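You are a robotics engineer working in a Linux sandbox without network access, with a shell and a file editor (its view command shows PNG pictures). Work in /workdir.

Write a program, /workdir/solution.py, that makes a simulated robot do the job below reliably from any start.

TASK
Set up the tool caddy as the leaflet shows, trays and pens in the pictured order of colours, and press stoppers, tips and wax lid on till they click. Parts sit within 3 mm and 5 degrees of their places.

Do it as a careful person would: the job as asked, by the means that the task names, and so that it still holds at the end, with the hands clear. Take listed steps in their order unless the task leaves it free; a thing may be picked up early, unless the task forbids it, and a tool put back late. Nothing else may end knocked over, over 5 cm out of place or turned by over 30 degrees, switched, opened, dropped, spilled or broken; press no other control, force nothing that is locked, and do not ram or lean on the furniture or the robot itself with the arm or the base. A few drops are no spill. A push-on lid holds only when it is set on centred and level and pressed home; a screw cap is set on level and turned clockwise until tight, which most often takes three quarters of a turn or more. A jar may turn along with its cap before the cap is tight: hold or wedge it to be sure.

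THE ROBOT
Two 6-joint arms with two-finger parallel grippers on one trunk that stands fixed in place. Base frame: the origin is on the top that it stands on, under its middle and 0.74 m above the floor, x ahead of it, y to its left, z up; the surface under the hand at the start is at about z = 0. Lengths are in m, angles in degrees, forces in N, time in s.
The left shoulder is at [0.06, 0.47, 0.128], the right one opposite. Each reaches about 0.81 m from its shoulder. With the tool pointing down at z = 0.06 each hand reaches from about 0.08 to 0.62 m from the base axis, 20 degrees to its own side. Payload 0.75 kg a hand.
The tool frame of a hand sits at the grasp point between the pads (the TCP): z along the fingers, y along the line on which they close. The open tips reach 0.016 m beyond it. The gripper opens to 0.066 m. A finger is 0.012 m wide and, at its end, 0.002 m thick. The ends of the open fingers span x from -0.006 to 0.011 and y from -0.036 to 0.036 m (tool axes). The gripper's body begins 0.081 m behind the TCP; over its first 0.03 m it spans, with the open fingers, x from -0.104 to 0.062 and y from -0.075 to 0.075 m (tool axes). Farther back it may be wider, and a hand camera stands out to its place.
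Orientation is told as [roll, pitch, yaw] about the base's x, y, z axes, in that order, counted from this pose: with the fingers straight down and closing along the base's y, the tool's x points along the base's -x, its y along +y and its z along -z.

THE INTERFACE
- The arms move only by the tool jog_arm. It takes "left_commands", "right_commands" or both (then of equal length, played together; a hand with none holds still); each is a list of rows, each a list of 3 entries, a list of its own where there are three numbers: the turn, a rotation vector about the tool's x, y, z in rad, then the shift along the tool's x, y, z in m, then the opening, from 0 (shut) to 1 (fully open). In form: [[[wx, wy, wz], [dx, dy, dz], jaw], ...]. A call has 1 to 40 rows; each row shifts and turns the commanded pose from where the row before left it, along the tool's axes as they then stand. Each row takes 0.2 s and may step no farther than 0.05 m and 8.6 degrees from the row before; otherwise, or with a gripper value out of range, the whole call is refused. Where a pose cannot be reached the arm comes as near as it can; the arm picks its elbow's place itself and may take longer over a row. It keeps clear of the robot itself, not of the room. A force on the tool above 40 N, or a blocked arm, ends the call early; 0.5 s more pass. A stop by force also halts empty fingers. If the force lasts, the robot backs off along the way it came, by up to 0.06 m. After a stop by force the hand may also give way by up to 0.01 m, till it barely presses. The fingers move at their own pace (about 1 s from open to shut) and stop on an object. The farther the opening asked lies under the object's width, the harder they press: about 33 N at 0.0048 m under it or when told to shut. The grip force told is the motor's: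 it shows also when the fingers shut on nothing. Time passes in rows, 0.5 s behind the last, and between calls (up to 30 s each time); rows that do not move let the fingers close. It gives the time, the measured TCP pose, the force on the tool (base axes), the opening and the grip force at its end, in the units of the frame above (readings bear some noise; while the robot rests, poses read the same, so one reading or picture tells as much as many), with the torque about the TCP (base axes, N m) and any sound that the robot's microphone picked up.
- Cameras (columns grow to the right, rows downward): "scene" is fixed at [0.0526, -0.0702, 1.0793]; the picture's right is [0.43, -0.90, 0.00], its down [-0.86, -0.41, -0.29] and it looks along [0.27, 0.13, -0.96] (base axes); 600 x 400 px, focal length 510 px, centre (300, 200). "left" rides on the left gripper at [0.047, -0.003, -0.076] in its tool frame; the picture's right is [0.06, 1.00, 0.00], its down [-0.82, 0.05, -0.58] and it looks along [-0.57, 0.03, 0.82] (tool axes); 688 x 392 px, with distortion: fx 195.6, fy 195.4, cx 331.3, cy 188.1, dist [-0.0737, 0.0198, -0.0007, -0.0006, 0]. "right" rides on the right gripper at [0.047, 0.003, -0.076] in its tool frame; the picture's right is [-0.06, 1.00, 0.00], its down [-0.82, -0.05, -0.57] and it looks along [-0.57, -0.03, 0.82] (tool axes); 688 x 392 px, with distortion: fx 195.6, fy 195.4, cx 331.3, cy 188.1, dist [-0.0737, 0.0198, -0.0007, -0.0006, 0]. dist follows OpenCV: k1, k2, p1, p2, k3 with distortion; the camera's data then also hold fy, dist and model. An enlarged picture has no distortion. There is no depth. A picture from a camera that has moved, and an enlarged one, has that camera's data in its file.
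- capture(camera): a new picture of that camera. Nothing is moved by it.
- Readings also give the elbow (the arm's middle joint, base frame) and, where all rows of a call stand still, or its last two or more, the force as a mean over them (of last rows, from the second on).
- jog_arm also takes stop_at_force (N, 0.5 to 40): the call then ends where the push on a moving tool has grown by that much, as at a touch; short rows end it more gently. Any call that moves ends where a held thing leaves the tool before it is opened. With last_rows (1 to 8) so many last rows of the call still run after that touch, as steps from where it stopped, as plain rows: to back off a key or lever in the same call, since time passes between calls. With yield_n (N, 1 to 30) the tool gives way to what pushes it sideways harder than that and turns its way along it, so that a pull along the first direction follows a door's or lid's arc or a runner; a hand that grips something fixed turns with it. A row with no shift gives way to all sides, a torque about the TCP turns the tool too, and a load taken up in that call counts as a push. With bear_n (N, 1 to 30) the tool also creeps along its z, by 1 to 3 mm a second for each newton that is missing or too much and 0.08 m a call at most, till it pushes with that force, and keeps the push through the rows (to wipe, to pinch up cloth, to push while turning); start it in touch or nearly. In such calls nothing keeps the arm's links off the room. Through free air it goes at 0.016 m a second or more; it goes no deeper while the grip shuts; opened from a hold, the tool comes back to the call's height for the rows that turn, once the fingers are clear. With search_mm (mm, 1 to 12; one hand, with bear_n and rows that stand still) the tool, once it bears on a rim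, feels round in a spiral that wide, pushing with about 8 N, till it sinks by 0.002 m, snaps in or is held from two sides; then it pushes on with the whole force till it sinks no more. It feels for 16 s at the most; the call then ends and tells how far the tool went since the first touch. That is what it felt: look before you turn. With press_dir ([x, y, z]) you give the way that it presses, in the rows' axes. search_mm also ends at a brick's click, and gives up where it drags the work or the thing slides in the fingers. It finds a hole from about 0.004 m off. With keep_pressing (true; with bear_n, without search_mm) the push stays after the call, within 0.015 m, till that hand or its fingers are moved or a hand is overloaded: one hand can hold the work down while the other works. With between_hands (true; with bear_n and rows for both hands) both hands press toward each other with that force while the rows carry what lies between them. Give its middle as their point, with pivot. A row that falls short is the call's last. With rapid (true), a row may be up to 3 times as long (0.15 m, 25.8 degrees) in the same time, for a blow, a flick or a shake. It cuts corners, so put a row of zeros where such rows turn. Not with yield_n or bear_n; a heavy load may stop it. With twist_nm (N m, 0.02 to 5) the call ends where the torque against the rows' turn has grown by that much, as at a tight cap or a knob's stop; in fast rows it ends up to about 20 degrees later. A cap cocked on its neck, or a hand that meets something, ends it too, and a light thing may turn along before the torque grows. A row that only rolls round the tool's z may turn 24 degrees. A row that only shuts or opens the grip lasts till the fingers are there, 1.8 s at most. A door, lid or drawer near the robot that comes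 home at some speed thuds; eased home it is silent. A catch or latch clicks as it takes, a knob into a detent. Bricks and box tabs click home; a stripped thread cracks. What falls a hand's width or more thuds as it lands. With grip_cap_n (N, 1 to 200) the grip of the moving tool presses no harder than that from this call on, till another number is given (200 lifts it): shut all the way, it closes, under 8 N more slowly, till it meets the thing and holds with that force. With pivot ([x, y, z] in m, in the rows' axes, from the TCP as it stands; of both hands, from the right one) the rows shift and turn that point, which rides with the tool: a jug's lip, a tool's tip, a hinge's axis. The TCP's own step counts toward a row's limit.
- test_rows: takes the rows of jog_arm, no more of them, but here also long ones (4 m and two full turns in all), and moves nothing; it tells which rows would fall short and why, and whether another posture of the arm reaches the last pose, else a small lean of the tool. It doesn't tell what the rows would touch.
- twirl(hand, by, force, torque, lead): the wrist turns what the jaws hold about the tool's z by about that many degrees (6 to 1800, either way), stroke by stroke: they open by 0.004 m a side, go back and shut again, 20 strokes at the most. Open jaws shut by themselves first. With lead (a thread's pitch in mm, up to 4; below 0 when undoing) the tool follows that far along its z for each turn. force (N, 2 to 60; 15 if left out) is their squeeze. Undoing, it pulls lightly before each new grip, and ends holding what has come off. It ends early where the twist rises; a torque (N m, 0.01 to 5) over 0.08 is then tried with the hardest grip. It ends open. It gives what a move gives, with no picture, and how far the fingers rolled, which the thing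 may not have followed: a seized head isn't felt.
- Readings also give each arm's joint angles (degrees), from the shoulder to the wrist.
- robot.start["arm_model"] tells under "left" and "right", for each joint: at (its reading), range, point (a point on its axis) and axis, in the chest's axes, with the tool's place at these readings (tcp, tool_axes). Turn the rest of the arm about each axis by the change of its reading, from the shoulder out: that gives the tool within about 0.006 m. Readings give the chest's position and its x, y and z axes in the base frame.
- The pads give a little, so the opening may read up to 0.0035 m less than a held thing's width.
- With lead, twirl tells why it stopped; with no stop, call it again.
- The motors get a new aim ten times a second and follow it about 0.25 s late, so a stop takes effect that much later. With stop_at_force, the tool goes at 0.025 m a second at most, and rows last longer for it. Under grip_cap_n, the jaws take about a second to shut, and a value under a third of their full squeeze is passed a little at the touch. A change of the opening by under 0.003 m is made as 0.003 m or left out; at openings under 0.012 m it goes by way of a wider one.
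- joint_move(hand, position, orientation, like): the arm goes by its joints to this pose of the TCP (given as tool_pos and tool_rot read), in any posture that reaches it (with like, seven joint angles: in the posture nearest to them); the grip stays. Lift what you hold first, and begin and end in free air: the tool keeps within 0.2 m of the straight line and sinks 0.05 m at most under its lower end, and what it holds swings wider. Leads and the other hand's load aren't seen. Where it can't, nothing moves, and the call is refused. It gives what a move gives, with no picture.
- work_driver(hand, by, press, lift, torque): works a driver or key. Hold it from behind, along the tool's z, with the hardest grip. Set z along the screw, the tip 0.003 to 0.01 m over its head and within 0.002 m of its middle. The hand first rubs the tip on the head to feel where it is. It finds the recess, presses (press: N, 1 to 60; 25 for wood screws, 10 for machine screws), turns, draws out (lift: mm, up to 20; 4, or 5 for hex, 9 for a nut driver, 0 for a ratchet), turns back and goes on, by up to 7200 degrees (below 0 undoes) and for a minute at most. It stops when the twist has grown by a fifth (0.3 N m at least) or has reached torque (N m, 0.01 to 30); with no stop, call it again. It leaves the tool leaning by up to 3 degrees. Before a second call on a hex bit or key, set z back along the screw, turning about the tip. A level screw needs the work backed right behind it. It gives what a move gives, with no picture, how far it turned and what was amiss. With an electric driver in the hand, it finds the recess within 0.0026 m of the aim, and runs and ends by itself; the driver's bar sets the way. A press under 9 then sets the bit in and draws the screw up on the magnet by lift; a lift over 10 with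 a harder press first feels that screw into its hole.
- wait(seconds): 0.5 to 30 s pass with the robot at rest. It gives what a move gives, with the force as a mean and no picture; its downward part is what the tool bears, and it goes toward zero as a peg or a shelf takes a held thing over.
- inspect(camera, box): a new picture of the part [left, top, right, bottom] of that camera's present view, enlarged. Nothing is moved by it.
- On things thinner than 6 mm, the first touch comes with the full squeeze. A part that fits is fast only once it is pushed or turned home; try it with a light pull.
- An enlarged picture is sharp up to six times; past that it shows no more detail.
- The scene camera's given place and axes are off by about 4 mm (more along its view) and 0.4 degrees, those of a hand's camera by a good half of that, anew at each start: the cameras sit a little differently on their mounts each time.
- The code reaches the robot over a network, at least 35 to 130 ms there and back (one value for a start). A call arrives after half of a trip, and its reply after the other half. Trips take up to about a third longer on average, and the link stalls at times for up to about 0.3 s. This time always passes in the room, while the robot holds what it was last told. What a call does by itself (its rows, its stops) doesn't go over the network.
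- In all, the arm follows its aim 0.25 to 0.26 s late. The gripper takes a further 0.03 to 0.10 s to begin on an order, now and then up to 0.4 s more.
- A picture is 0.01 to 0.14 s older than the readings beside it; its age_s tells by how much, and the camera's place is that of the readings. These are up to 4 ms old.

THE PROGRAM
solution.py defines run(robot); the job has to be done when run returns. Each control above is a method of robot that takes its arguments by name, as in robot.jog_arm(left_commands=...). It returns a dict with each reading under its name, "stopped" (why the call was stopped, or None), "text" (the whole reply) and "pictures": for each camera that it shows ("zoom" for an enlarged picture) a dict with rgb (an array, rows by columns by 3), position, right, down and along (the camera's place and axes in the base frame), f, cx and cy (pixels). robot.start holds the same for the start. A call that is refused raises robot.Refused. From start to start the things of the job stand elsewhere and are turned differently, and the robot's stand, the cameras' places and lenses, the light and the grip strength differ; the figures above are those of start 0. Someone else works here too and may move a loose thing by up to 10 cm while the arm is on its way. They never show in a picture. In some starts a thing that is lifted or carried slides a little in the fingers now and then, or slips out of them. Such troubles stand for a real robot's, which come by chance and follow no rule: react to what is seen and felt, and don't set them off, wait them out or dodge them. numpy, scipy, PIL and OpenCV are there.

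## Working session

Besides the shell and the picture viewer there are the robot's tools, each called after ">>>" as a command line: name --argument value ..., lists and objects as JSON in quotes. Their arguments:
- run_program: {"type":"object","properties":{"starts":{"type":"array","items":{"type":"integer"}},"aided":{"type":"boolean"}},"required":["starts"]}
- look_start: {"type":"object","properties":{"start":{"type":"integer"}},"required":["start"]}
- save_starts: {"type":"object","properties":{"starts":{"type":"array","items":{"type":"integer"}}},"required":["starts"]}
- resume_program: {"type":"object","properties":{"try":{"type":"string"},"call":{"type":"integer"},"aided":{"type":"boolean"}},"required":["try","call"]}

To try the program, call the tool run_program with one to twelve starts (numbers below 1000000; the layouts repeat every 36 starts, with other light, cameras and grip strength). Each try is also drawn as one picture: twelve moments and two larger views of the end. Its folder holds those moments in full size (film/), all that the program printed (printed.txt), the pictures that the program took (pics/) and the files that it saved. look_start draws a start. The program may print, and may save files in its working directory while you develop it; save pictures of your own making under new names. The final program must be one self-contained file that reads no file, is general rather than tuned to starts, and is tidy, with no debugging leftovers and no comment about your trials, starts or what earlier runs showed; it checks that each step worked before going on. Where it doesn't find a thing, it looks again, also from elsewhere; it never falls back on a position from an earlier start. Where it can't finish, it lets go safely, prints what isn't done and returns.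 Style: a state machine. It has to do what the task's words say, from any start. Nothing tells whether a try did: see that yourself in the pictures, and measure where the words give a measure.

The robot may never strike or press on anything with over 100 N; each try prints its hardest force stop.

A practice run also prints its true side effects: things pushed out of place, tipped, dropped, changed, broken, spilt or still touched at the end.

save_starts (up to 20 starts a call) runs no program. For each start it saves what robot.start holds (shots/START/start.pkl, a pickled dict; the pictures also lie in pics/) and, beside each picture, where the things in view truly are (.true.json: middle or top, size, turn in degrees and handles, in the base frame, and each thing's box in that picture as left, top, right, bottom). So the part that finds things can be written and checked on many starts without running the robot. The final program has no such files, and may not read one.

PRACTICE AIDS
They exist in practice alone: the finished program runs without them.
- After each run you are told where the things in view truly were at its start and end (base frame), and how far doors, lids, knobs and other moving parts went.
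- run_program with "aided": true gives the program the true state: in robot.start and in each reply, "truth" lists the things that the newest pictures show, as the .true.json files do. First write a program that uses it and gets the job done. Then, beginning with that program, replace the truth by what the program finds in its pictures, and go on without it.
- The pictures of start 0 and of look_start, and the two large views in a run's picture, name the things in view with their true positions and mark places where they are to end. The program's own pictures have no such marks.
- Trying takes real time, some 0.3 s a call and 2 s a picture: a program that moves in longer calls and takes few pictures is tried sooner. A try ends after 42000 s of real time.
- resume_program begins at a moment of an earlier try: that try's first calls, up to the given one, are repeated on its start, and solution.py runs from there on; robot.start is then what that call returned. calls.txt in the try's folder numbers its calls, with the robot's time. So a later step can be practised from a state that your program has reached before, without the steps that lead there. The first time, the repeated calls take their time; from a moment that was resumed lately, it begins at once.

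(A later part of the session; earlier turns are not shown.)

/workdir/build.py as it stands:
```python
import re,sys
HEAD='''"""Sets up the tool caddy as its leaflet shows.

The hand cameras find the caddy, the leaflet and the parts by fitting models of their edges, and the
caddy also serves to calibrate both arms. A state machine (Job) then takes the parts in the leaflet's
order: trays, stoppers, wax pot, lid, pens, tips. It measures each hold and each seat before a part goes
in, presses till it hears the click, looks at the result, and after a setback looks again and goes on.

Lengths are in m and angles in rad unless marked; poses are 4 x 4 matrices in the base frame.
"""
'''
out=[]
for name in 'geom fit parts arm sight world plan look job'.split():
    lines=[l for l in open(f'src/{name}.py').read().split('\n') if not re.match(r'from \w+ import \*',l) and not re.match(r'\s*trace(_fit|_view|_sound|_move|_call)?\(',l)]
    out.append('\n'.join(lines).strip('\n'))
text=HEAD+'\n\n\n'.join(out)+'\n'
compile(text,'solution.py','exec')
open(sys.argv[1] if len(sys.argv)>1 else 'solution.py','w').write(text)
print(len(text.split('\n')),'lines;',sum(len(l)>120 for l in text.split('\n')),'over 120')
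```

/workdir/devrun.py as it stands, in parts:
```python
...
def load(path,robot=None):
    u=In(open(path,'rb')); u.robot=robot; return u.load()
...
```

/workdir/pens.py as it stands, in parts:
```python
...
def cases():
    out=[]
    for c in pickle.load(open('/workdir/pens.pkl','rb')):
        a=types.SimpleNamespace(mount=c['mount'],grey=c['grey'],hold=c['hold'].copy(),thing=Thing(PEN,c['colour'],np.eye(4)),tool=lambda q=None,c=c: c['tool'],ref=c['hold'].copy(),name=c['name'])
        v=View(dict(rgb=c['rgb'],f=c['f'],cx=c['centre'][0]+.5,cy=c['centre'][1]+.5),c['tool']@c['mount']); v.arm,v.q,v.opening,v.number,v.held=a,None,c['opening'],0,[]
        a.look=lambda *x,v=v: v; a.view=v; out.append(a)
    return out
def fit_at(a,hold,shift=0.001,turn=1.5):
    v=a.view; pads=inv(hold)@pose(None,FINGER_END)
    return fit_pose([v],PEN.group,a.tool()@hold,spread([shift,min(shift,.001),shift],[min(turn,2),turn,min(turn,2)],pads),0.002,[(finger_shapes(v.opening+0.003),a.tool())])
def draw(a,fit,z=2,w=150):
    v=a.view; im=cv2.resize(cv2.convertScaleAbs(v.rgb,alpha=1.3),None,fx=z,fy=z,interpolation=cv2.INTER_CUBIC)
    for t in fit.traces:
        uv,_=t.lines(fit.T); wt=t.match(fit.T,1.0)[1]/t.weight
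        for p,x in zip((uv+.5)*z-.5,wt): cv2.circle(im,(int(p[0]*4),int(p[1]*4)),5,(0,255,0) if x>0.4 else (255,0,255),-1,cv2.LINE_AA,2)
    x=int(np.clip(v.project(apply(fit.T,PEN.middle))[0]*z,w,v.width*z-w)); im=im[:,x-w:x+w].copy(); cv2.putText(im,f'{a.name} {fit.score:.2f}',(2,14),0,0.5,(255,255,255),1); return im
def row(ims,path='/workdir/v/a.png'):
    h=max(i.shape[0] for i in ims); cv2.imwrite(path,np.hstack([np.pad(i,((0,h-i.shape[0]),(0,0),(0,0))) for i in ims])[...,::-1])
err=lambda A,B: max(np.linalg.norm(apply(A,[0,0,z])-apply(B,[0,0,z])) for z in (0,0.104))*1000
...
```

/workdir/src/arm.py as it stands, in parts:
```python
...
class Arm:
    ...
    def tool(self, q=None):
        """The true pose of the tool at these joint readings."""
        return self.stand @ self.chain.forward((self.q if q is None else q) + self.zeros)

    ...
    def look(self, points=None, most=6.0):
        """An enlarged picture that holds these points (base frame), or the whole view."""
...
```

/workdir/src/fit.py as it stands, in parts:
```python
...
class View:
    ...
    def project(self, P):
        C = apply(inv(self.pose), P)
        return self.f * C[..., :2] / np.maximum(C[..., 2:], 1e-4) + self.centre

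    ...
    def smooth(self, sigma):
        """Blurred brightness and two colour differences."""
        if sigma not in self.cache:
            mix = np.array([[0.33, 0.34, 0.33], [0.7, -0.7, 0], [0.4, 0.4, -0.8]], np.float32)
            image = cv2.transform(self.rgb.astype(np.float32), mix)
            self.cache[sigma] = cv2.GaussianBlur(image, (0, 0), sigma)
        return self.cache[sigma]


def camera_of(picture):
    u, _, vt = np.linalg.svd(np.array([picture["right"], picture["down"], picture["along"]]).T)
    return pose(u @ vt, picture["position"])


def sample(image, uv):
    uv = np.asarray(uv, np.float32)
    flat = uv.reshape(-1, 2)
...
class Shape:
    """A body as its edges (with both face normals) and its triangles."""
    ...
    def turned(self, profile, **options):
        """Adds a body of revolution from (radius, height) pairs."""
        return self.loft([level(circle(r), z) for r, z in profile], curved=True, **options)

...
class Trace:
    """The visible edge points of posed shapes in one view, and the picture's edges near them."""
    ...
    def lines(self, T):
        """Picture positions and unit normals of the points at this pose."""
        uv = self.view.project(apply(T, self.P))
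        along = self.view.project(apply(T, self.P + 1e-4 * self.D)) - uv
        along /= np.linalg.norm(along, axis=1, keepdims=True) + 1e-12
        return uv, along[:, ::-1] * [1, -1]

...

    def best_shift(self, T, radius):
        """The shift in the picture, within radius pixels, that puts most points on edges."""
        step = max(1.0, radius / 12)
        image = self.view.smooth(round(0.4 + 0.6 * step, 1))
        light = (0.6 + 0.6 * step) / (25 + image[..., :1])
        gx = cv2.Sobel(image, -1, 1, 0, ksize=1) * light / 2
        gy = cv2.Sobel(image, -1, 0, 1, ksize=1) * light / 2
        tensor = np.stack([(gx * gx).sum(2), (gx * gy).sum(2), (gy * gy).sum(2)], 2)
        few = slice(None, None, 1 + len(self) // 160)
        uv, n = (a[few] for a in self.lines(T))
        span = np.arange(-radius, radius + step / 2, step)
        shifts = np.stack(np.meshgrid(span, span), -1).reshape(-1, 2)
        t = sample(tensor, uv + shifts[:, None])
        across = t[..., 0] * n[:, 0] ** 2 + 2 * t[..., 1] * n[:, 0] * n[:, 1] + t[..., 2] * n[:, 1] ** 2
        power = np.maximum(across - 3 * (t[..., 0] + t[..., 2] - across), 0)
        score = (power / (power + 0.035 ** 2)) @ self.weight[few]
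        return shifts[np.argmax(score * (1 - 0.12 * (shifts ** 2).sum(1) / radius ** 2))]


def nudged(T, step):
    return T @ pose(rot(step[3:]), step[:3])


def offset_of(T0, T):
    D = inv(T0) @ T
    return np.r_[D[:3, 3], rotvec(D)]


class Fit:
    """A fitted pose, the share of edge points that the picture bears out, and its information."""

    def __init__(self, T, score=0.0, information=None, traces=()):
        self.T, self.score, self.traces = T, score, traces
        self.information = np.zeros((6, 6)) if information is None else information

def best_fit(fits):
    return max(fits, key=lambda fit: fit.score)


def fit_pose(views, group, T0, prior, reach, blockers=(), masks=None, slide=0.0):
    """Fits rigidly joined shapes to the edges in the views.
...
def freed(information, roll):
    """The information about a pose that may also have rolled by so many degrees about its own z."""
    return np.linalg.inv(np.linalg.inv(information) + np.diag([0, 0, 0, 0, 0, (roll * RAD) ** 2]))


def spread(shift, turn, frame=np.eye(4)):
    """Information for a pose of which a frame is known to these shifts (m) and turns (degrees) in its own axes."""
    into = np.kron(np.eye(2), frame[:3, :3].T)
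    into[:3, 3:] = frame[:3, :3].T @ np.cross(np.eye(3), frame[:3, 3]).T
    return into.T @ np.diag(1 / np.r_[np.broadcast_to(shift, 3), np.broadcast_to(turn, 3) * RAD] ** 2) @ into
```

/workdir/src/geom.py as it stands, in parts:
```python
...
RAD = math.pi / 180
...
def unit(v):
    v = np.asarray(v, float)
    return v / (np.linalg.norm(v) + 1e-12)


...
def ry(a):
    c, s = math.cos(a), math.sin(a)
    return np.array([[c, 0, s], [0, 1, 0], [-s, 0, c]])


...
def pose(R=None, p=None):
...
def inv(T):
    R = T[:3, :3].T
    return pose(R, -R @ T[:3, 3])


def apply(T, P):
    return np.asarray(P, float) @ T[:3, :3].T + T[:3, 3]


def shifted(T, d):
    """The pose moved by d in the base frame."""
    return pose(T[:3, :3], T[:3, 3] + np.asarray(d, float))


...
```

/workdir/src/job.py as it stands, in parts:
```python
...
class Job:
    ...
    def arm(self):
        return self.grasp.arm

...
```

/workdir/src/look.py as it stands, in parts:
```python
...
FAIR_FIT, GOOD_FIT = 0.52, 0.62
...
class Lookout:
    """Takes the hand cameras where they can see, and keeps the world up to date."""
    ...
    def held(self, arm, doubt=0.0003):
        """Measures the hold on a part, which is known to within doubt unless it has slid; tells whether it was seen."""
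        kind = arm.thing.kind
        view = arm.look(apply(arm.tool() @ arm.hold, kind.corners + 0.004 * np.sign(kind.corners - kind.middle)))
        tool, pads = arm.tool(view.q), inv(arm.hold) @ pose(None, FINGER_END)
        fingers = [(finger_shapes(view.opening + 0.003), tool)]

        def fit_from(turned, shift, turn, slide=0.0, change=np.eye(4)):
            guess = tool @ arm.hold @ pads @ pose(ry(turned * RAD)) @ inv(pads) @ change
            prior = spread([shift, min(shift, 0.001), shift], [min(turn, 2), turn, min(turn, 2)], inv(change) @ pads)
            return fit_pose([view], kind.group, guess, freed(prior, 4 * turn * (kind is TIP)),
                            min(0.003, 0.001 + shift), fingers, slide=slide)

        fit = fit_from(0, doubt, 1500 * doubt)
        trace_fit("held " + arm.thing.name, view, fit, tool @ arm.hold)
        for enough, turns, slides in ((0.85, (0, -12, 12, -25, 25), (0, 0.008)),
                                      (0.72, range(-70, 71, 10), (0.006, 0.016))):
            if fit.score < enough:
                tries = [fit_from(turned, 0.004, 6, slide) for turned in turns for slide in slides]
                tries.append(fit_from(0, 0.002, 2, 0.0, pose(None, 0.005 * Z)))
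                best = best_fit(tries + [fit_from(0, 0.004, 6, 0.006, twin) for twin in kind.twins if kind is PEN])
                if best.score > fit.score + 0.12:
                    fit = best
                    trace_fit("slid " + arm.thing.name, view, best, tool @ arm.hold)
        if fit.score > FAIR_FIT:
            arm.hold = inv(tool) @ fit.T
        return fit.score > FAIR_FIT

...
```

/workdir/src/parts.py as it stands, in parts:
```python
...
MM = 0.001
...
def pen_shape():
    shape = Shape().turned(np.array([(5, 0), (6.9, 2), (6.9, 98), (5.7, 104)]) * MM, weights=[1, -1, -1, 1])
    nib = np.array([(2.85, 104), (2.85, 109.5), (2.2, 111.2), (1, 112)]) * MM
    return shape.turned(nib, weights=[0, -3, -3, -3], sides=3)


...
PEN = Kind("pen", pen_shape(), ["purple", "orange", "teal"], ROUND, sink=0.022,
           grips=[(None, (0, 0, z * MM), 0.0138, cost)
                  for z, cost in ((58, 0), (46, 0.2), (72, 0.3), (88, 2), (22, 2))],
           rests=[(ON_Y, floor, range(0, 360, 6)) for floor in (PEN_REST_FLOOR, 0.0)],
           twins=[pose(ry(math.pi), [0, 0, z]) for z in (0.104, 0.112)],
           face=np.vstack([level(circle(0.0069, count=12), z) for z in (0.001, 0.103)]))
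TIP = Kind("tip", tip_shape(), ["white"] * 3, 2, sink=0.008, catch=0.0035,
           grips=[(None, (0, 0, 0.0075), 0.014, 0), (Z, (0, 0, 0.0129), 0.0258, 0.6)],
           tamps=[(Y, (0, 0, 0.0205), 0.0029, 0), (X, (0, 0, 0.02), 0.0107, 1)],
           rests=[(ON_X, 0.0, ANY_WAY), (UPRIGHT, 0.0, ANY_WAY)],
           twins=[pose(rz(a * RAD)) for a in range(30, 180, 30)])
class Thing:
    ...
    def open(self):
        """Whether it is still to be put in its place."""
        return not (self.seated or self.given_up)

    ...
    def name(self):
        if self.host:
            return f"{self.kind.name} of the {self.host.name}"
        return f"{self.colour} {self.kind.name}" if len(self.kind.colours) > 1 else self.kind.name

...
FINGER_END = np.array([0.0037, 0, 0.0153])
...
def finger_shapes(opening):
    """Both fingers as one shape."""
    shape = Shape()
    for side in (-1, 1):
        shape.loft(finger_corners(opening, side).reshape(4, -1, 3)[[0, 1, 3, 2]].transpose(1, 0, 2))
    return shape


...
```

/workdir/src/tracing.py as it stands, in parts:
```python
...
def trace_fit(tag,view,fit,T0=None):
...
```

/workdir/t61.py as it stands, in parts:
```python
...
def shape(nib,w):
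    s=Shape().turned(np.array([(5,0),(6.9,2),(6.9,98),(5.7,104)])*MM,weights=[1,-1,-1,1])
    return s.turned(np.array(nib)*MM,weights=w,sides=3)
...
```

```bash
cd /workdir && cat > e1.py <<'E'
def sub(path, old, new):
    s = open(path).read(); assert s.count(old) == 1, (path, old, s.count(old)); open(path, 'w').write(s.replace(old, new))
F, P, L = 'src/fit.py', 'src/parts.py', 'src/look.py'
sub(P, '''    nib = np.array([(2.85, 104), (2.85, 109.5), (2.2, 111.2), (1, 112)]) * MM
    return shape.turned(nib, weights=[0, -3, -3, -3], sides=3)
''', '''    return shape.turned(np.array([(2.85, 104), (2.85, 110.5), (1.9, 112)]) * MM, weights=[0, -3, 3], sides=3)
''')
sub(F, '''    def best_shift(self, T, radius):
        """The shift in the picture, within radius pixels, that puts most points on edges."""
        step = max(1.0, radius / 12)
        image = self.view.smooth(round(0.4 + 0.6 * step, 1))
        light = (0.6 + 0.6 * step) / (25 + image[..., :1])
        gx = cv2.Sobel(image, -1, 1, 0, ksize=1) * light / 2
        gy = cv2.Sobel(image, -1, 0, 1, ksize=1) * light / 2
        tensor = np.stack([(gx * gx).sum(2), (gx * gy).sum(2), (gy * gy).sum(2)], 2)
        few = slice(None, None, 1 + len(self) // 160)
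        uv, n = (a[few] for a in self.lines(T))
        span = np.arange(-radius, radius + step / 2, step)
        shifts = np.stack(np.meshgrid(span, span), -1).reshape(-1, 2)
        t = sample(tensor, uv + shifts[:, None])
        across = t[..., 0] * n[:, 0] ** 2 + 2 * t[..., 1] * n[:, 0] * n[:, 1] + t[..., 2] * n[:, 1] ** 2
        power = np.maximum(across - 3 * (t[..., 0] + t[..., 2] - across), 0)
        score = (power / (power + 0.035 ** 2)) @ self.weight[few]
        return shifts[np.argmax(score * (1 - 0.12 * (shifts ** 2).sum(1) / radius ** 2))]
''', '''    def best_shift(self, T, radius):
        """The shift in the picture, within radius pixels, that puts most points on edges."""
        step = max(1.0, radius / 12)
        few = slice(None, None, 1 + len(self) // 160)
        uv, normal = (a[few] for a in self.lines(T))
        shifts = square_grid(radius, step)
        score = edge_support(self.view.slopes(step), uv + shifts[:, None], normal) @ self.weight[few]
        return shifts[np.argmax(score * (1 - 0.12 * (shifts ** 2).sum(1) / radius ** 2))]


def square_grid(radius, step):
    span = np.arange(-radius, radius + step / 2, step)
    return np.stack(np.meshgrid(span, span), -1).reshape(-1, 2)


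def edge_support(slopes, uv, n):
    """How clearly a picture has edges with the normals n at these places, from 0 to 1."""
    t = sample(slopes, uv)
    across = t[..., 0] * n[:, 0] ** 2 + 2 * t[..., 1] * n[:, 0] * n[:, 1] + t[..., 2] * n[:, 1] ** 2
    power = np.maximum(across - 3 * (t[..., 0] + t[..., 2] - across), 0)
    return power / (power + 0.035 ** 2)


def likeliest_poses(view, group, poses, shifts, blockers, count):
    """Those few of the poses, each with the best of the shifts (base axes), that put most points on edges."""
    slopes, found = view.slopes(2.5), []
    for T in poses:
        outline = Trace(view, T, group, blockers)
        if len(outline) >= 12:
            uv = view.project(apply(T, outline.P) + shifts[:, None])
            score = edge_support(slopes, uv, outline.lines(T)[1]) @ outline.weight / outline.weight.sum()
            found.append(Fit(shifted(T, shifts[np.argmax(score)]), score.max()))
    return [fit.T for fit in sorted(found, key=lambda fit: -fit.score)[:count]]
''')
sub(F, '''        return self.cache[sigma]
''', '''        return self.cache[sigma]

    def slopes(self, step):
        """The products of the picture's slopes (xx, xy, yy), blurred for a search in steps of so many pixels."""
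        image = self.smooth(round(0.4 + 0.6 * step, 1))
        light = (0.6 + 0.6 * step) / (25 + image[..., :1])
        gx = cv2.Sobel(image, -1, 1, 0, ksize=1) * light / 2
        gy = cv2.Sobel(image, -1, 0, 1, ksize=1) * light / 2
        return np.stack([(gx * gx).sum(2), (gx * gy).sum(2), (gy * gy).sum(2)], 2)
''')
s=open(L).read(); a=s.index('        def fit_from(turned, shift'); b=s.index('        if fit.score > FAIR_FIT:\n            arm.hold')
s=s[:a]+'''        def swung(angle):
            return tool @ arm.hold @ pads @ pose(ry(angle * RAD)) @ inv(pads)

        def fit_from(guess, shift, turn, slide=0.0):
            gripped = inv(guess) @ tool @ pose(None, FINGER_END)
            prior = spread([shift, min(shift, 0.001), shift], [min(turn, 2), turn, min(turn, 2)], gripped)
            return fit_pose([view], kind.group, guess, freed(prior, 4 * turn * (kind is TIP)),
                            min(0.003, 0.001 + shift), fingers, slide=slide)

        def slid_part(angles, slides):
            yield from (fit_from(swung(angle), 0.004, 6, slide) for angle in angles for slide in slides)
            yield fit_from(swung(0) @ pose(None, 0.005 * Z), 0.002, 2)

        def slid_pen(angles, change=np.eye(4)):
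            """A pen's upper end is so near the camera that only a fine search finds it."""
            shifts = square_grid(0.01, 0.0005) @ tool[:3, [0, 2]].T
            for guess in likeliest_poses(view, kind.group, [swung(a) @ change for a in angles], shifts, fingers, 5):
                yield fit_from(guess, 0.002, 2)

        if kind is PEN:
            searches = [(0.9, 0.03, slid_pen(range(-8, 9))), (0.72, 0.12, slid_pen(range(-70, 71))),
                        (0.72, 0.12, slid_pen(range(-8, 9), kind.twins[0]))]
        else:
            searches = [(0.85, 0.12, slid_part((0, -12, 12, -25, 25), (0, 0.008))),
                        (0.72, 0.12, slid_part(range(-70, 71, 10), (0.006, 0.016)))]
        fit = fit_from(swung(0), doubt, 1500 * doubt)
        trace_fit("held " + arm.thing.name, view, fit, tool @ arm.hold)
        for enough, lead, tries in searches:
            best = best_fit(tries) if fit.score < enough else fit
            if best.score > fit.score + lead:
                fit = best
                trace_fit("slid " + arm.thing.name, view, best, tool @ arm.hold)
'''+s[b:]
open(L,'w').write(s)
E
python e1.py && cat > t62.py <<'E'
from pens import *
import look as LK, time
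C=cases(); rng=np.random.default_rng(int(sys.argv[2]) if len(sys.argv)>2 else 0); step=int(sys.argv[1])
last={}; LK.trace_fit=lambda tag,v,f,T=None: last.update(f=f)
bad=[]
for s in (0,0.0015,0.005):
    E=[];S=[]; t0=time.time()
    for a in C[:-2:step]+C[-2:]:
        pads=inv(a.ref)@pose(None,FINGER_END)
        d=np.clip(rng.normal(size=4),-1.9,1.9)
        a.hold=a.ref@pads@pose(ry(d[3]*s*1500*RAD),d[:3]*[s,0.0003*(s>0),s])@inv(pads)
        Lookout.held(None,a,doubt=0.001 if s else 0.0003); e=err(a.hold,a.ref)
        if 'fail' in a.name: print(a.name,round(e,1),round(last['f'].score,2),(apply(inv(a.hold),FINGER_END)*1000).round(1),np.degrees(np.arctan2(a.hold[0,2],a.hold[2,2])).round(1))
        else:
            E.append(e);S.append(last['f'].score)
            if e>4: bad.append((e,a,last['f']))
    print(s,len(E),np.percentile(E,[50,75,90,100]).round(1),'>4:',(np.array(E)>4).sum(),'>8:',(np.array(E)>8).sum(),'score',np.percentile(S,[0,10,50]).round(2),'t',round((time.time()-t0)/len(E),2))
print([(round(e,1),a.name,round(f.score,2)) for e,a,f in bad])
if bad: row([draw(a,f) for e,a,f in sorted(bad,key=lambda b:-b[0])[:5]])
E
python t62.py 3
```

```text
fail137 2.4 0.88 [-3.3 -1.7 52.1] 135.1
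fail139 2.5 0.92 [-3.2 -1.9 52. ] 135.2
0 64 [1.4 2.4 3.7 4.4] >4: 5 >8: 0 score [0.81 0.85 0.88] t 0.31
fail137 2.4 0.89 [-3.3 -1.6 52.3] 135.1
fail139 2.3 0.91 [-3.2 -1.8 52.3] 135.1
0.0015 64 [1.6 2.5 3.1 4.1] >4: 2 >8: 0 score [0.81 0.86 0.89] t 0.31
fail137 2.4 0.87 [-3.2 -1.7 52.2] 135.1
fail139 2.4 0.92 [-3.2 -1.8 52.1] 135.2
0.005 64 [2.  3.3 4.4 8.4] >4: 9 >8: 1 score [0.76 0.84 0.88] t 0.35
[(np.float64(4.1), '052_2583purplea', 0.89), (np.float64(4.0), '052_2657orangea', 0.87), (np.float64(4.4), '052_2768orangea', 0.87), (np.float64(4.4), '055_3098purplea', 0.84), (np.float64(4.0), '058_3283orangea', 0.93), (np.float64(4.1), '052_2620orangea', 0.9), (np.float64(4.1), '058_3283orangea', 0.92), (np.float64(4.5), '052_2583tealc', 0.76), (np.float64(4.2), '052_2620orangea', 0.9), (np.float64(4.0), '052_2657orangea', 0.86), (np.float64(5.3), '055_3098purplea', 0.78), (np.float64(5.8), '055_3135orangea', 0.86), (np.float64(5.0), '058_3468purpled', 0.97), (np.float64(4.8), '058_3468orangec', 0.79), (np.float64(8.4), '058_3579purplea', 0.78), (np.float64(5.2), '058_3579tealc', 0.81)]
```

```bash
cd /workdir && cat > t62.py <<'E'
from pens import *
import look as LK, time
C=cases(); rng=np.random.default_rng(int(sys.argv[2]) if len(sys.argv)>2 else 0); step=int(sys.argv[1])
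last={}; LK.trace_fit=lambda tag,v,f,T=None: last.update(f=f)
def parts(H,R):
    ax=R[:3,2]; cr=unit(np.cross(Y,ax)); d=(H[:3,3]-R[:3,3])*1000
    return [d@cr,d[1],d@ax,np.degrees(H[:3,2]@cr)]
bad=[]; use=C[:-2:step]
for s,turn in ((0,0),(0.0015,2),(0.005,7),(0.004,30)):
    E=[];S=[]; t0=time.time()
    for a in use:
        pads=inv(a.ref)@pose(None,FINGER_END)
        d=np.clip(rng.normal(size=4),-1.9,1.9)
        a.hold=a.ref@pads@pose(ry(d[3]*turn*RAD),d[:3]*[s,0.0003*(s>0),s])@inv(pads)
        Lookout.held(None,a,doubt=0.001); e=parts(a.hold,a.ref)
        E.append(e);S.append(last['f'].score)
        if s and (abs(e[0])>1.5 or abs(e[2])>4): bad.append((np.round(e,1),a,last['f']))
        if not s: a.ref=a.hold.copy()
    E=np.array(E); print(s,turn,len(E),'mean',E.mean(0).round(2),'p50',np.median(abs(E),0).round(2),'p95',np.percentile(abs(E),95,axis=0).round(2),'max',abs(E).max(0).round(1),'score',np.percentile(S,[0,10,50]).round(2),'t',round((time.time()-t0)/len(E),2))
for e,a,f in bad: print(e,a.name,round(f.score,2))
if bad: row([draw(a,f) for e,a,f in sorted(bad,key=lambda b:-abs(b[0]).max())[:5]])
E
python t62.py 3
```

```text
0 0 64 mean [ 0.21 -0.02  1.21  0.16] p50 [0.27 0.04 1.16 0.27] p95 [0.81 0.19 3.6  0.61] max [2.5 0.4 4.2 2.4] score [0.81 0.85 0.88] t 0.27
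0.0015 2 64 mean [ 0.07  0.01  0.11 -0.01] p50 [0.08 0.02 0.19 0.07] p95 [0.29 0.07 1.17 0.53] max [1.4 0.1 1.5 1. ] score [0.84 0.86 0.89] t 0.3
0.005 7 64 mean [-0.07 -0.02  0.08  0.04] p50 [0.09 0.02 0.26 0.1 ] p95 [1.36 0.13 1.15 0.84] max [3.6 0.9 2.2 1.6] score [0.8  0.86 0.89] t 0.35
0.004 30 64 mean [-3.86 -0.17  1.97  5.56] p50 [0.15 0.04 0.4  0.23] p95 [31.62  1.85 16.21 42.74] max [34.9  3.  28.  47.6] score [0.73 0.75 0.87] t 0.7
[-3.6 -0.9 -0.4  1.6] 052_2657orangea 0.8
[-1.5 -0.2  0.2  0.9] 055_3061purplec 0.85
[-1.6 -0.1 -0.5  0.6] 058_3542purplea 0.87
[-34.2  -1.9  22.5  46.7] 052_2472tealc 0.74
[-31.7  -0.1   1.7  38. ] 052_2509purplea 0.74
[ 8.5 -1.4 -0.2 -4.6] 052_2509tealc 0.76
[-25.9   1.2  11.8  35.9] 052_2546purplea 0.74
[-7.3  0.3  1.1  4.2] 052_2583tealc 0.78
[-1.5 -0.1  1.4  1.3] 052_2620purplec 0.89
[-18.7  -0.6   8.7  30.9] 052_2731purplec 0.79
[-10.2  -1.5   1.2   5.7] 052_2731orangea 0.74
[-22.    0.1   9.4  33.1] 052_2842orangea 0.75
[ 3.  -1.1 -0.3 -1.7] 052_2879tealc 0.73
[-3.  -0.2  1.   2.4] 058_3172orangea 0.91
[-31.4  -0.6   3.4  35.2] 058_3283purplec 0.76
[-9.1 -0.1 12.4 25.9] 058_3320orangea 0.76
[-7.3 -0.3  0.5  4.2] 058_3357purpled 0.92
[ -1.5  -0.1 -11.8  -2. ] 058_3357orangec 0.75
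[  5.7  -0.    5.2 -13.2] 058_3394purpled 0.82
[-1.5 -0.3 -6.9 -3.9] 058_3394orangec 0.78
[-29.3  -0.7  17.4  47.6] 058_3394teala 0.8
[ 19.9  -3.    1.2 -10.7] 058_3431orangea 0.73
[-32.    1.9  28.   46.3] 058_3468orangec 0.76
[13.8 -2.7 -0.4 -7.8] 058_3542tealc 0.74
[-34.9  -0.4  16.9  43.6] 058_3579purplea 0.76
```

```bash
cd /workdir && cat > t63.py <<'E'
# scores of the best right, far-off and flipped hypotheses
from pens import *
C=cases(); R=[]
for a in C[int(sys.argv[1])::4]:
    v=a.view; tool=a.tool(); pads=inv(a.ref)@pose(None,FINGER_END); fingers=[(finger_shapes(v.opening+0.003),tool)]
    shifts=square_grid(0.01,0.0005)@tool[:3,[0,2]].T
    def go(angles,change=np.eye(4)):
        return best_fit(fit_at(a,inv(tool)@T,0.002,2) for T in likeliest_poses(v,PEN.group,[tool@a.ref@pads@pose(ry(x*RAD))@inv(pads)@change for x in angles],shifts,fingers,5)).score
    R.append([go(range(-8,9)),go([x for x in range(-70,71) if abs(x)>15]),go(range(-8,9),PEN.twins[0])])
R=np.array(R); print(np.percentile(R,[0,10,50,90,100],axis=0).round(2)); print(np.percentile(R[:,1:]-R[:,:1],[0,10,50,90,100],axis=0).round(2))
E
python t63.py 0 & python t63.py 2; wait
```

```text
[[0.85 0.53 0.63]
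 [0.87 0.61 0.75]
 [0.89 0.7  0.81]
 [0.94 0.79 0.9 ]
 [0.98 0.81 0.91]]
[[-0.33 -0.23]
 [-0.29 -0.15]
 [-0.19 -0.08]
 [-0.11 -0.03]
 [-0.07  0.  ]]
[[0.82 0.55 0.71]
 [0.86 0.61 0.75]
 [0.89 0.72 0.8 ]
 [0.94 0.79 0.89]
 [0.99 0.83 0.92]]
[[-0.33 -0.19]
 [-0.26 -0.13]
 [-0.17 -0.08]
 [-0.11 -0.05]
 [-0.04  0.  ]]
```

```bash
cd /workdir && cat > t64.py <<'E'
from pens import *
C=[a for a in cases()[:-2] if a.name[-1]=='c'][::2]
def test(R=6.9,rt=5.7,zs=98,rn=2.85,zn=110.5,rtop=1.9,rf=5,zf=2):
    s=Shape().turned(np.array([(rf,0),(R,zf),(R,zs),(rt,104)])*MM,weights=[1,-1,-1,1]).turned(np.array([(rn,104),(rn,zn),(rtop,112)])*MM,weights=[0,-3,3],sides=3)
    PEN.group=[(s,np.eye(4))]; out=[]
    for a in C:
        if not hasattr(a,'good'):
            v=a.view; tool=a.tool(); pads=inv(a.ref)@pose(None,FINGER_END); fingers=[(finger_shapes(v.opening+0.003),tool)]
            a.good=[inv(tool)@T for T in likeliest_poses(v,PEN.group,[tool@a.ref@pads@pose(ry(x*RAD))@inv(pads) for x in range(-3,4)],square_grid(0.006,0.0005)@tool[:3,[0,2]].T,fingers,3)]
        f=best_fit(fit_at(a,inv(a.tool())@fit_at(a,g,0.003,2).T,0.003,2) for g in a.good+[a.ref]); H=inv(a.tool())@f.T
        ax=a.ref[:3,2]; cr=unit(np.cross(Y,ax)); d=(H[:3,3]-a.ref[:3,3])*1000; out.append([f.score,d@cr,d@ax])
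    out=np.array(out); print(R,rt,zs,rn,zn,rtop,rf,zf,out.mean(0).round(3),out.std(0).round(2),flush=True)
for kw in eval(sys.argv[1]): test(**kw)
E
python t64.py "[{},dict(rt=5.8),dict(rt=5.9),dict(rt=5.8,rn=2.9,rtop=1.95),dict(rt=5.9,rn=2.95,rtop=2),dict(rt=6,rn=3,rtop=2)]" & python t64.py "[dict(R=7),dict(R=7,rt=5.8,rn=2.9,rtop=1.95),dict(R=7,rt=6,rn=3,rtop=2),dict(R=7,rt=5.9,rn=2.95,rtop=2),dict(R=7,rt=6,rn=3,rtop=2,zs=100),dict(R=7,rt=6,rn=3,rtop=2,rf=5.5,zf=1.5)]"; wait
```

```text
7 5.7 98 2.85 110.5 1.9 5 2 [ 0.865 -0.284  1.232] [0.03 0.79 1.65]
6.9 5.7 98 2.85 110.5 1.9 5 2 [0.888 0.244 1.504] [0.02 0.43 1.44]
7 5.8 98 2.9 110.5 1.95 5 2 [ 0.884 -0.093  0.345] [0.02 0.46 1.52]
6.9 5.8 98 2.85 110.5 1.9 5 2 [0.913 0.343 1.413] [0.02 0.27 1.21]
7 6 98 3 110.5 2 5 2 [ 0.902 -0.106 -0.661] [0.02 0.32 1.35]
6.9 5.9 98 2.85 110.5 1.9 5 2 [0.927 0.39  1.214] [0.02 0.31 1.26]
7 5.9 98 2.95 110.5 2 5 2 [ 0.897 -0.114 -0.295] [0.02 0.41 1.47]
6.9 5.8 98 2.9 110.5 1.95 5 2 [0.907 0.25  0.834] [0.02 0.28 1.36]
7 6 100 3 110.5 2 5 2 [ 0.902 -0.144 -0.899] [0.02 0.32 1.39]
6.9 5.9 98 2.95 110.5 2 5 2 [0.912 0.183 0.245] [0.02 0.3  1.36]
7 6 98 3 110.5 2 5.5 1.5 [ 0.902 -0.22  -0.722] [0.02 0.33 1.37]
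6.9 6 98 3 110.5 2 5 2 [ 0.919  0.179 -0.072] [0.02 0.3  1.27]
```

```bash
cd /workdir && python t64.py "[dict(R=6.95,rt=5.95,rn=2.9,rtop=1.9),dict(R=6.95,rt=6,rn=2.9,rtop=1.9),dict(R=6.95,rt=6,rn=2.9,rtop=1.95),dict(R=6.95,rt=6,rn=2.9,rtop=2),dict(R=6.95,rt=6.1,rn=2.9,rtop=1.95),dict(R=6.9,rt=6,rn=2.9,rtop=1.95)]" & python t64.py "[dict(R=7,rt=6,rn=2.9,rtop=1.95),dict(R=6.95,rt=6,rn=2.9,rtop=1.95,zs=96),dict(R=6.95,rt=6,rn=2.9,rtop=1.95,zs=92),dict(R=6.95,rt=6,rn=2.9,rtop=1.95,zs=101),dict(R=6.95,rt=6,rn=2.9,rtop=1.95,zn=110),dict(R=6.95,rt=6,rn=2.9,rtop=1.95,zn=110.8)]"; wait
```

```text
7 6 98 2.9 110.5 1.95 5 2 [0.921 0.188 0.662] [0.02 0.34 1.4 ]
6.95 5.95 98 2.9 110.5 1.9 5 2 [0.924 0.29  0.94 ] [0.02 0.3  1.23]
6.95 6 96 2.9 110.5 1.95 5 2 [0.925 0.244 0.662] [0.02 0.27 1.18]
6.95 6 98 2.9 110.5 1.9 5 2 [0.926 0.247 0.732] [0.02 0.3  1.23]
6.95 6 92 2.9 110.5 1.95 5 2 [0.915 0.242 0.704] [0.02 0.3  1.24]
6.95 6 98 2.9 110.5 1.95 5 2 [0.928 0.233 0.59 ] [0.02 0.3  1.29]
6.95 6 101 2.9 110.5 1.95 5 2 [0.905 0.237 0.528] [0.02 0.31 1.28]
6.95 6 98 2.9 110.5 2 5 2 [0.923 0.2   0.427] [0.02 0.3  1.3 ]
6.95 6 98 2.9 110 1.95 5 2 [0.916 0.25  0.699] [0.02 0.29 1.21]
6.95 6.1 98 2.9 110.5 1.95 5 2 [0.922 0.139 0.261] [0.02 0.31 1.26]
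6.95 6 98 2.9 110.8 1.95 5 2 [0.921 0.21  0.412] [0.02 0.29 1.27]
6.9 6 98 2.9 110.5 1.95 5 2 [0.933 0.289 0.57 ] [0.02 0.29 1.27]
```

```bash
cd /workdir && cat > e1.py <<'E'
def sub(path, old, new):
    s = open(path).read(); assert s.count(old) == 1, (path, old, s.count(old)); open(path, 'w').write(s.replace(old, new))
F, P, L = 'src/fit.py', 'src/parts.py', 'src/look.py'
sub(P, "(6.9, 98), (5.7, 104)]", "(6.9, 98), (6, 104)]")
sub(P, "[(2.85, 104), (2.85, 110.5), (1.9, 112)]", "[(2.9, 104), (2.9, 110.5), (1.95, 112)]")
sub(L, '''            searches = [(0.9, 0.03, slid_pen(range(-8, 9))), (0.72, 0.12, slid_pen(range(-70, 71))),
                        (0.72, 0.12, slid_pen(range(-8, 9), kind.twins[0]))]
''', '''            searches = [(0.92, 0.03, slid_pen(range(-8, 9))), (0.86, 0.07, slid_pen(range(-70, 71))),
                        (0.84, 0.08, slid_pen(range(-8, 9), kind.twins[0]))]
''')
E
python e1.py; (python t63.py 0; python t63.py 1) > a.txt & python t62.py 3 1; wait; cat a.txt
```

```text
0 0 64 mean [ 0.22 -0.04  0.36 -0.19] p50 [0.22 0.04 0.71 0.26] p95 [1.28 0.22 2.42 0.8 ] max [2.4 0.3 3.  2.3] score [0.9  0.91 0.93] t 0.19
0.0015 2 64 mean [ 0.02  0.01 -0.02 -0.01] p50 [0.05 0.01 0.08 0.03] p95 [0.27 0.05 0.49 0.17] max [0.8 0.1 5.2 0.7] score [0.86 0.91 0.94] t 0.27
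0.005 7 64 mean [-0.66  0.02  0.45  0.77] p50 [0.04 0.02 0.1  0.03] p95 [2.17 0.22 0.52 1.25] max [34.4  2.2 23.8 45. ] score [0.69 0.9  0.94] t 0.49
0.004 30 64 mean [-0.39 -0.03  0.19  0.65] p50 [0.06 0.01 0.11 0.03] p95 [2.62 0.25 0.74 2.87] max [17.3  0.7 20.3 40.6] score [0.62 0.91 0.94] t 1.66
[-0.8 -0.  -5.2  0.2] 058_3357orangec 0.86
[-2.3 -0.6  0.3  1.3] 052_2472tealc 0.87
[-3.2 -0.2  0.1  1.7] 052_2509purplea 0.91
[-34.4   2.2  23.8  45. ] 052_2731purplec 0.69
[-3.3 -0.2  0.4  2.1] 055_3024purplea 0.9
[  3.   -0.5 -14.7  -6.7] 055_3061purplec 0.62
[-17.3  -0.7  20.3  40.6] 058_3172purplec 0.9
[-7.5 -0.4  0.5  3.9] 058_3394purpled 0.93
[-5.7 -0.3  0.3  3.3] 058_3468purpled 0.95
[[0.89 0.52 0.69]
 [0.91 0.63 0.75]
 [0.95 0.7  0.81]
 [0.97 0.79 0.9 ]
 [0.99 0.93 0.93]]
[[-0.44 -0.27]
 [-0.33 -0.19]
 [-0.23 -0.13]
 [-0.15 -0.05]
 [-0.05 -0.04]]
[[0.89 0.57 0.68]
 [0.91 0.63 0.74]
 [0.94 0.71 0.8 ]
 [0.97 0.79 0.9 ]
 [0.98 0.94 0.92]]
[[-0.36 -0.23]
 [-0.3  -0.18]
 [-0.23 -0.14]
 [-0.14 -0.06]
 [-0.04 -0.03]]
```

```bash
cd /workdir && cat > e1.py <<'E'
def sub(path, old, new):
    s = open(path).read(); assert s.count(old) == 1, (path, old, s.count(old)); open(path, 'w').write(s.replace(old, new))
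F, P, L = 'src/fit.py', 'src/parts.py', 'src/look.py'
sub(L, '''            for guess in likeliest_poses(view, kind.group, [swung(a) @ change for a in angles], shifts, fingers, 5):
                yield fit_from(guess, 0.002, 2)
''', '''            guesses = likeliest_poses(view, kind.group, [swung(a) @ change for a in angles], shifts, fingers, 5)
            yield from (f for f in (fit_from(guess, 0.002, 2) for guess in guesses) if f.score > 0.8)
''')
sub(L, "best = best_fit(tries) if fit.score < enough else fit", "best = best_fit([fit, *tries]) if fit.score < enough else fit")
E
python e1.py; cat > t65.py <<'E'
from pens import *
import look as LK, time
C=cases(); raw=pickle.load(open('/workdir/pens.pkl','rb')); rng=np.random.default_rng(1)
last={}; LK.trace_fit=lambda tag,v,f,T=None: last.update(f=f)
print('y at pads, at top',np.percentile([[apply(a.ref,[0,0,z])[1]*1000 for z in (0.056,0.104)] for a in C[:-2]],[0,5,50,95,100],axis=0).T.round(2))
for s,sy in ((0.001,0),(0.002,0.0007)):
    S=[]
    for a,c in list(zip(C,raw))[int(sys.argv[1]):-2:2]:
        H=a.ref; ax=unit(H[:3,2]*[1,0,1]); p=apply(H,[0,0,0.056])*[1,0,1]
        a.hold=pose(np.c_[np.cross(Y,ax),Y,ax],p+rng.normal(size=3)*[s,sy,s])@pose(None,[0,0,-0.056])
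        Lookout.held(None,a,doubt=0.001); S.append(last['f'].score)
        if S[-1]<0.87 or err(a.hold,a.ref)>4: print('  ',a.name,round(S[-1],2),round(err(a.hold,a.ref),1))
    print(s,sy,np.percentile(S,[0,5,10,50]).round(2))
E
python t65.py 0 > a.txt & python t65.py 1; wait; cat a.txt
```

```text
y at pads, at top [[-0.2  -0.13  0.07  0.31  0.44]
 [-0.58 -0.25  0.13  0.49  0.64]]
0.001 0 [0.88 0.9  0.91 0.94]
   052_2657orangec 0.82 104.2
   052_2768tealc 0.43 4.0
   052_2842orangec 0.64 2.5
   052_2879orangec 0.48 2.2
   052_2879orangec 0.54 2.9
   052_2879tealc 0.87 0.7
   055_3098teala 0.57 2.9
   058_3172tealc 0.86 104.3
   058_3209purplec 0.54 3.3
   058_3283tealc 0.6 1.5
   058_3320purplec 0.49 2.3
   058_3357orangea 0.82 108.4
   058_3431purplec 0.84 104.7
   058_3431tealc 0.58 4.7
   058_3542purplec 0.7 2.9
   058_3579purplec 0.82 104.3
0.002 0.0007 [0.43 0.56 0.75 0.93]
y at pads, at top [[-0.2  -0.13  0.07  0.31  0.44]
 [-0.58 -0.25  0.13  0.49  0.64]]
   058_3357orangec 0.86 107.5
0.001 0 [0.86 0.9  0.91 0.94]
   052_2546tealc 0.81 36.6
   052_2583purplec 0.83 1.6
   052_2620teala 0.91 105.1
   052_2657purplea 0.87 2.0
   052_2768orangea 0.45 4.1
   052_2842teala 0.51 2.2
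   052_2879purplea 0.83 104.8
   055_3098orangec 0.64 3.5
   058_3283purplea 0.8 39.5
   058_3357orangec 0.82 105.6
   058_3357orangec 0.83 108.2
   058_3431purplea 0.86 104.6
   058_3505orangea 0.65 1.8
   058_3579orangea 0.47 2.2
0.002 0.0007 [0.45 0.76 0.83 0.94]
```

```bash
cd /workdir && cat > e1.py <<'E'
def sub(path, old, new):
    s = open(path).read(); assert s.count(old) == 1, (path, old, s.count(old)); open(path, 'w').write(s.replace(old, new))
F, P, L = 'src/fit.py', 'src/parts.py', 'src/look.py'
sub(L, "def slid_pen(angles, change=np.eye(4)):", "def slid_pen(angles, least, change=np.eye(4)):")
sub(L, "if f.score > 0.8)", "if f.score > least)")
sub(L, "shifts = square_grid(0.01, 0.0005) @ tool[:3, [0, 2]].T", "shifts = lattice((0.011, 0.001, 0.011), 0.0005) @ tool[:3, :3].T")
sub(L, '''            searches = [(0.92, 0.03, slid_pen(range(-8, 9))), (0.86, 0.07, slid_pen(range(-70, 71))),
                        (0.84, 0.08, slid_pen(range(-8, 9), kind.twins[0]))]
''', '''            searches = [(0.9, 0.03, slid_pen(range(-8, 9), 0.75)), (0.86, 0.07, slid_pen(range(-70, 71, 2), 0.86)),
                        (0.82, 0.08, slid_pen(range(-8, 9), 0.86, kind.twins[0]))]
''')
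sub(F, '''def square_grid(radius, step):
    span = np.arange(-radius, radius + step / 2, step)
    return np.stack(np.meshgrid(span, span), -1).reshape(-1, 2)
''', '''def lattice(radii, step):
    """Evenly spaced points round zero, out to these radii along the axes."""
    spans = [np.arange(-radius, radius + step / 2, step) for radius in radii]
    return np.stack(np.meshgrid(*spans), -1).reshape(-1, len(spans))
''')
sub(F, "square_grid(radius, step)", "lattice((radius, radius), step)")
E
python e1.py; grep -n "lattice" src/*.py | head; python t65.py 0 > a.txt & time python t65.py 1; wait; cat a.txt
```

```text
src/fit.py:267:        shifts = lattice((radius, radius), step)
src/fit.py:272:def lattice(radii, step):
src/look.py:231:            shifts = lattice((0.011, 0.001, 0.011), 0.0005) @ tool[:3, :3].T
y at pads, at top [[-0.2  -0.13  0.07  0.31  0.44]
 [-0.58 -0.25  0.13  0.49  0.64]]
0.001 0 [0.88 0.9  0.91 0.93]
0.002 0.0007 [0.88 0.9  0.91 0.94]
y at pads, at top [[-0.2  -0.13  0.07  0.31  0.44]
 [-0.58 -0.25  0.13  0.49  0.64]]
0.001 0 [0.88 0.9  0.91 0.94]
   058_3357orangec 0.78 9.4
0.002 0.0007 [0.78 0.9  0.91 0.94]
real	4m59.965s
user	4m43.629s
sys	0m12.086s
```

```bash
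cd /workdir && python build.py && python names.py solution.py | grep -v "unused local"; awk 'length>120' solution.py | wc -l; diff built_069.py solution.py; timeout 550 python t62.py 8 2
```

```text
2650 lines; 0 over 120
undefined set()
unused {'run'}
stored only set()
0
205a206,213
>     def slopes(self, step):
>         """The products of the picture's slopes (xx, xy, yy), blurred for a search in steps of so many pixels."""
>         image = self.smooth(round(0.4 + 0.6 * step, 1))
>         light = (0.6 + 0.6 * step) / (25 + image[..., :1])
>         gx = cv2.Sobel(image, -1, 1, 0, ksize=1) * light / 2
>         gy = cv2.Sobel(image, -1, 0, 1, ksize=1) * light / 2
>         return np.stack([(gx * gx).sum(2), (gx * gy).sum(2), (gy * gy).sum(2)], 2)
> 
419,423d426
<         image = self.view.smooth(round(0.4 + 0.6 * step, 1))
<         light = (0.6 + 0.6 * step) / (25 + image[..., :1])
<         gx = cv2.Sobel(image, -1, 1, 0, ksize=1) * light / 2
<         gy = cv2.Sobel(image, -1, 0, 1, ksize=1) * light / 2
<         tensor = np.stack([(gx * gx).sum(2), (gx * gy).sum(2), (gy * gy).sum(2)], 2)
425,431c428,430
<         uv, n = (a[few] for a in self.lines(T))
<         span = np.arange(-radius, radius + step / 2, step)
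<         shifts = np.stack(np.meshgrid(span, span), -1).reshape(-1, 2)
<         t = sample(tensor, uv + shifts[:, None])
<         across = t[..., 0] * n[:, 0] ** 2 + 2 * t[..., 1] * n[:, 0] * n[:, 1] + t[..., 2] * n[:, 1] ** 2
<         power = np.maximum(across - 3 * (t[..., 0] + t[..., 2] - across), 0)
<         score = (power / (power + 0.035 ** 2)) @ self.weight[few]
---
>         uv, normal = (a[few] for a in self.lines(T))
>         shifts = lattice((radius, radius), step)
>         score = edge_support(self.view.slopes(step), uv + shifts[:, None], normal) @ self.weight[few]
434a434,459
> def lattice(radii, step):
>     """Evenly spaced points round zero, out to these radii along the axes."""
>     spans = [np.arange(-radius, radius + step / 2, step) for radius in radii]
>     return np.stack(np.meshgrid(*spans), -1).reshape(-1, len(spans))
> 
> 
> def edge_support(slopes, uv, n):
>     """How clearly a picture has edges with the normals n at these places, from 0 to 1."""
>     t = sample(slopes, uv)
>     across = t[..., 0] * n[:, 0] ** 2 + 2 * t[..., 1] * n[:, 0] * n[:, 1] + t[..., 2] * n[:, 1] ** 2
>     power = np.maximum(across - 3 * (t[..., 0] + t[..., 2] - across), 0)
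>     return power / (power + 0.035 ** 2)
> 
> 
> def likeliest_poses(view, group, poses, shifts, blockers, count):
>     """Those few of the poses, each with the best of the shifts (base axes), that put most points on edges."""
>     slopes, found = view.slopes(2.5), []
>     for T in poses:
>         outline = Trace(view, T, group, blockers)
>         if len(outline) >= 12:
>             uv = view.project(apply(T, outline.P) + shifts[:, None])
>             score = edge_support(slopes, uv, outline.lines(T)[1]) @ outline.weight / outline.weight.sum()
>             found.append(Fit(shifted(T, shifts[np.argmax(score)]), score.max()))
>     return [fit.T for fit in sorted(found, key=lambda fit: -fit.score)[:count]]
> 
> 
570,572c595,596
<     shape = Shape().turned(np.array([(5, 0), (6.9, 2), (6.9, 98), (5.7, 104)]) * MM, weights=[1, -1, -1, 1])
<     nib = np.array([(2.85, 104), (2.85, 109.5), (2.2, 111.2), (1, 112)]) * MM
<     return shape.turned(nib, weights=[0, -3, -3, -3], sides=3)
---
>     shape = Shape().turned(np.array([(5, 0), (6.9, 2), (6.9, 98), (6, 104)]) * MM, weights=[1, -1, -1, 1])
>     return shape.turned(np.array([(2.9, 104), (2.9, 110.5), (1.95, 112)]) * MM, weights=[0, -3, 3], sides=3)
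2099,2101c2123,2128
<         def fit_from(turned, shift, turn, slide=0.0, change=np.eye(4)):
<             guess = tool @ arm.hold @ pads @ pose(ry(turned * RAD)) @ inv(pads) @ change
<             prior = spread([shift, min(shift, 0.001), shift], [min(turn, 2), turn, min(turn, 2)], inv(change) @ pads)
---
>         def swung(angle):
>             return tool @ arm.hold @ pads @ pose(ry(angle * RAD)) @ inv(pads)
> 
>         def fit_from(guess, shift, turn, slide=0.0):
>             gripped = inv(guess) @ tool @ pose(None, FINGER_END)
>             prior = spread([shift, min(shift, 0.001), shift], [min(turn, 2), turn, min(turn, 2)], gripped)
2105,2113c2132,2152
<         fit = fit_from(0, doubt, 1500 * doubt)
<         for enough, turns, slides in ((0.85, (0, -12, 12, -25, 25), (0, 0.008)),
<                                       (0.72, range(-70, 71, 10), (0.006, 0.016))):
<             if fit.score < enough:
<                 tries = [fit_from(turned, 0.004, 6, slide) for turned in turns for slide in slides]
<                 tries.append(fit_from(0, 0.002, 2, 0.0, pose(None, 0.005 * Z)))
<                 best = best_fit(tries + [fit_from(0, 0.004, 6, 0.006, twin) for twin in kind.twins if kind is PEN])
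<                 if best.score > fit.score + 0.12:
<                     fit = best
---
>         def slid_part(angles, slides):
>             yield from (fit_from(swung(angle), 0.004, 6, slide) for angle in angles for slide in slides)
>             yield fit_from(swung(0) @ pose(None, 0.005 * Z), 0.002, 2)
> 
>         def slid_pen(angles, least, change=np.eye(4)):
>             """A pen's upper end is so near the camera that only a fine search finds it."""
>             shifts = lattice((0.011, 0.001, 0.011), 0.0005) @ tool[:3, :3].T
>             guesses = likeliest_poses(view, kind.group, [swung(a) @ change for a in angles], shifts, fingers, 5)
>             yield from (f for f in (fit_from(guess, 0.002, 2) for guess in guesses) if f.score > least)
> 
>         if kind is PEN:
>             searches = [(0.9, 0.03, slid_pen(range(-8, 9), 0.75)), (0.86, 0.07, slid_pen(range(-70, 71, 2), 0.86)),
>                         (0.82, 0.08, slid_pen(range(-8, 9), 0.86, kind.twins[0]))]
>         else:
>             searches = [(0.85, 0.12, slid_part((0, -12, 12, -25, 25), (0, 0.008))),
>                         (0.72, 0.12, slid_part(range(-70, 71, 10), (0.006, 0.016)))]
>         fit = fit_from(swung(0), doubt, 1500 * doubt)
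>         for enough, lead, tries in searches:
>             best = best_fit([fit, *tries]) if fit.score < enough else fit
>             if best.score > fit.score + lead:
>                 fit = best
0 0 24 mean [ 0.2  -0.04 -0.1  -0.38] p50 [0.18 0.05 0.9  0.38] p95 [0.45 0.18 2.09 0.8 ] max [1.5 0.2 2.4 1.1] score [0.88 0.91 0.93] t 0.24
0.0015 2 24 mean [-0.06 -0.01  0.08  0.07] p50 [0.03 0.01 0.07 0.03] p95 [0.66 0.05 0.41 0.37] max [1.4 0.1 0.8 0.8] score [0.89 0.91 0.94] t 0.87
0.005 7 24 mean [ 0.05 -0.    0.08  0.02] p50 [0.03 0.01 0.13 0.05] p95 [0.21 0.05 0.43 0.27] max [0.3 0.1 0.5 0.4] score [0.91 0.92 0.94] t 2.04
0.004 30 24 mean [-0.11 -0.    0.1   0.13] p50 [0.05 0.02 0.07 0.03] p95 [0.22 0.07 0.43 0.36] max [3.8 0.2 0.7 2.2] score [0.91 0.91 0.94] t 4.76
[-3.8 -0.2  0.4  2.2] 058_3172purplea 0.91
```

```bash
cd /workdir && cp solution.py built_072.py && mkdir -p src_bak6 && cp src/*.py src_bak6/
```

```text
(no output)
```

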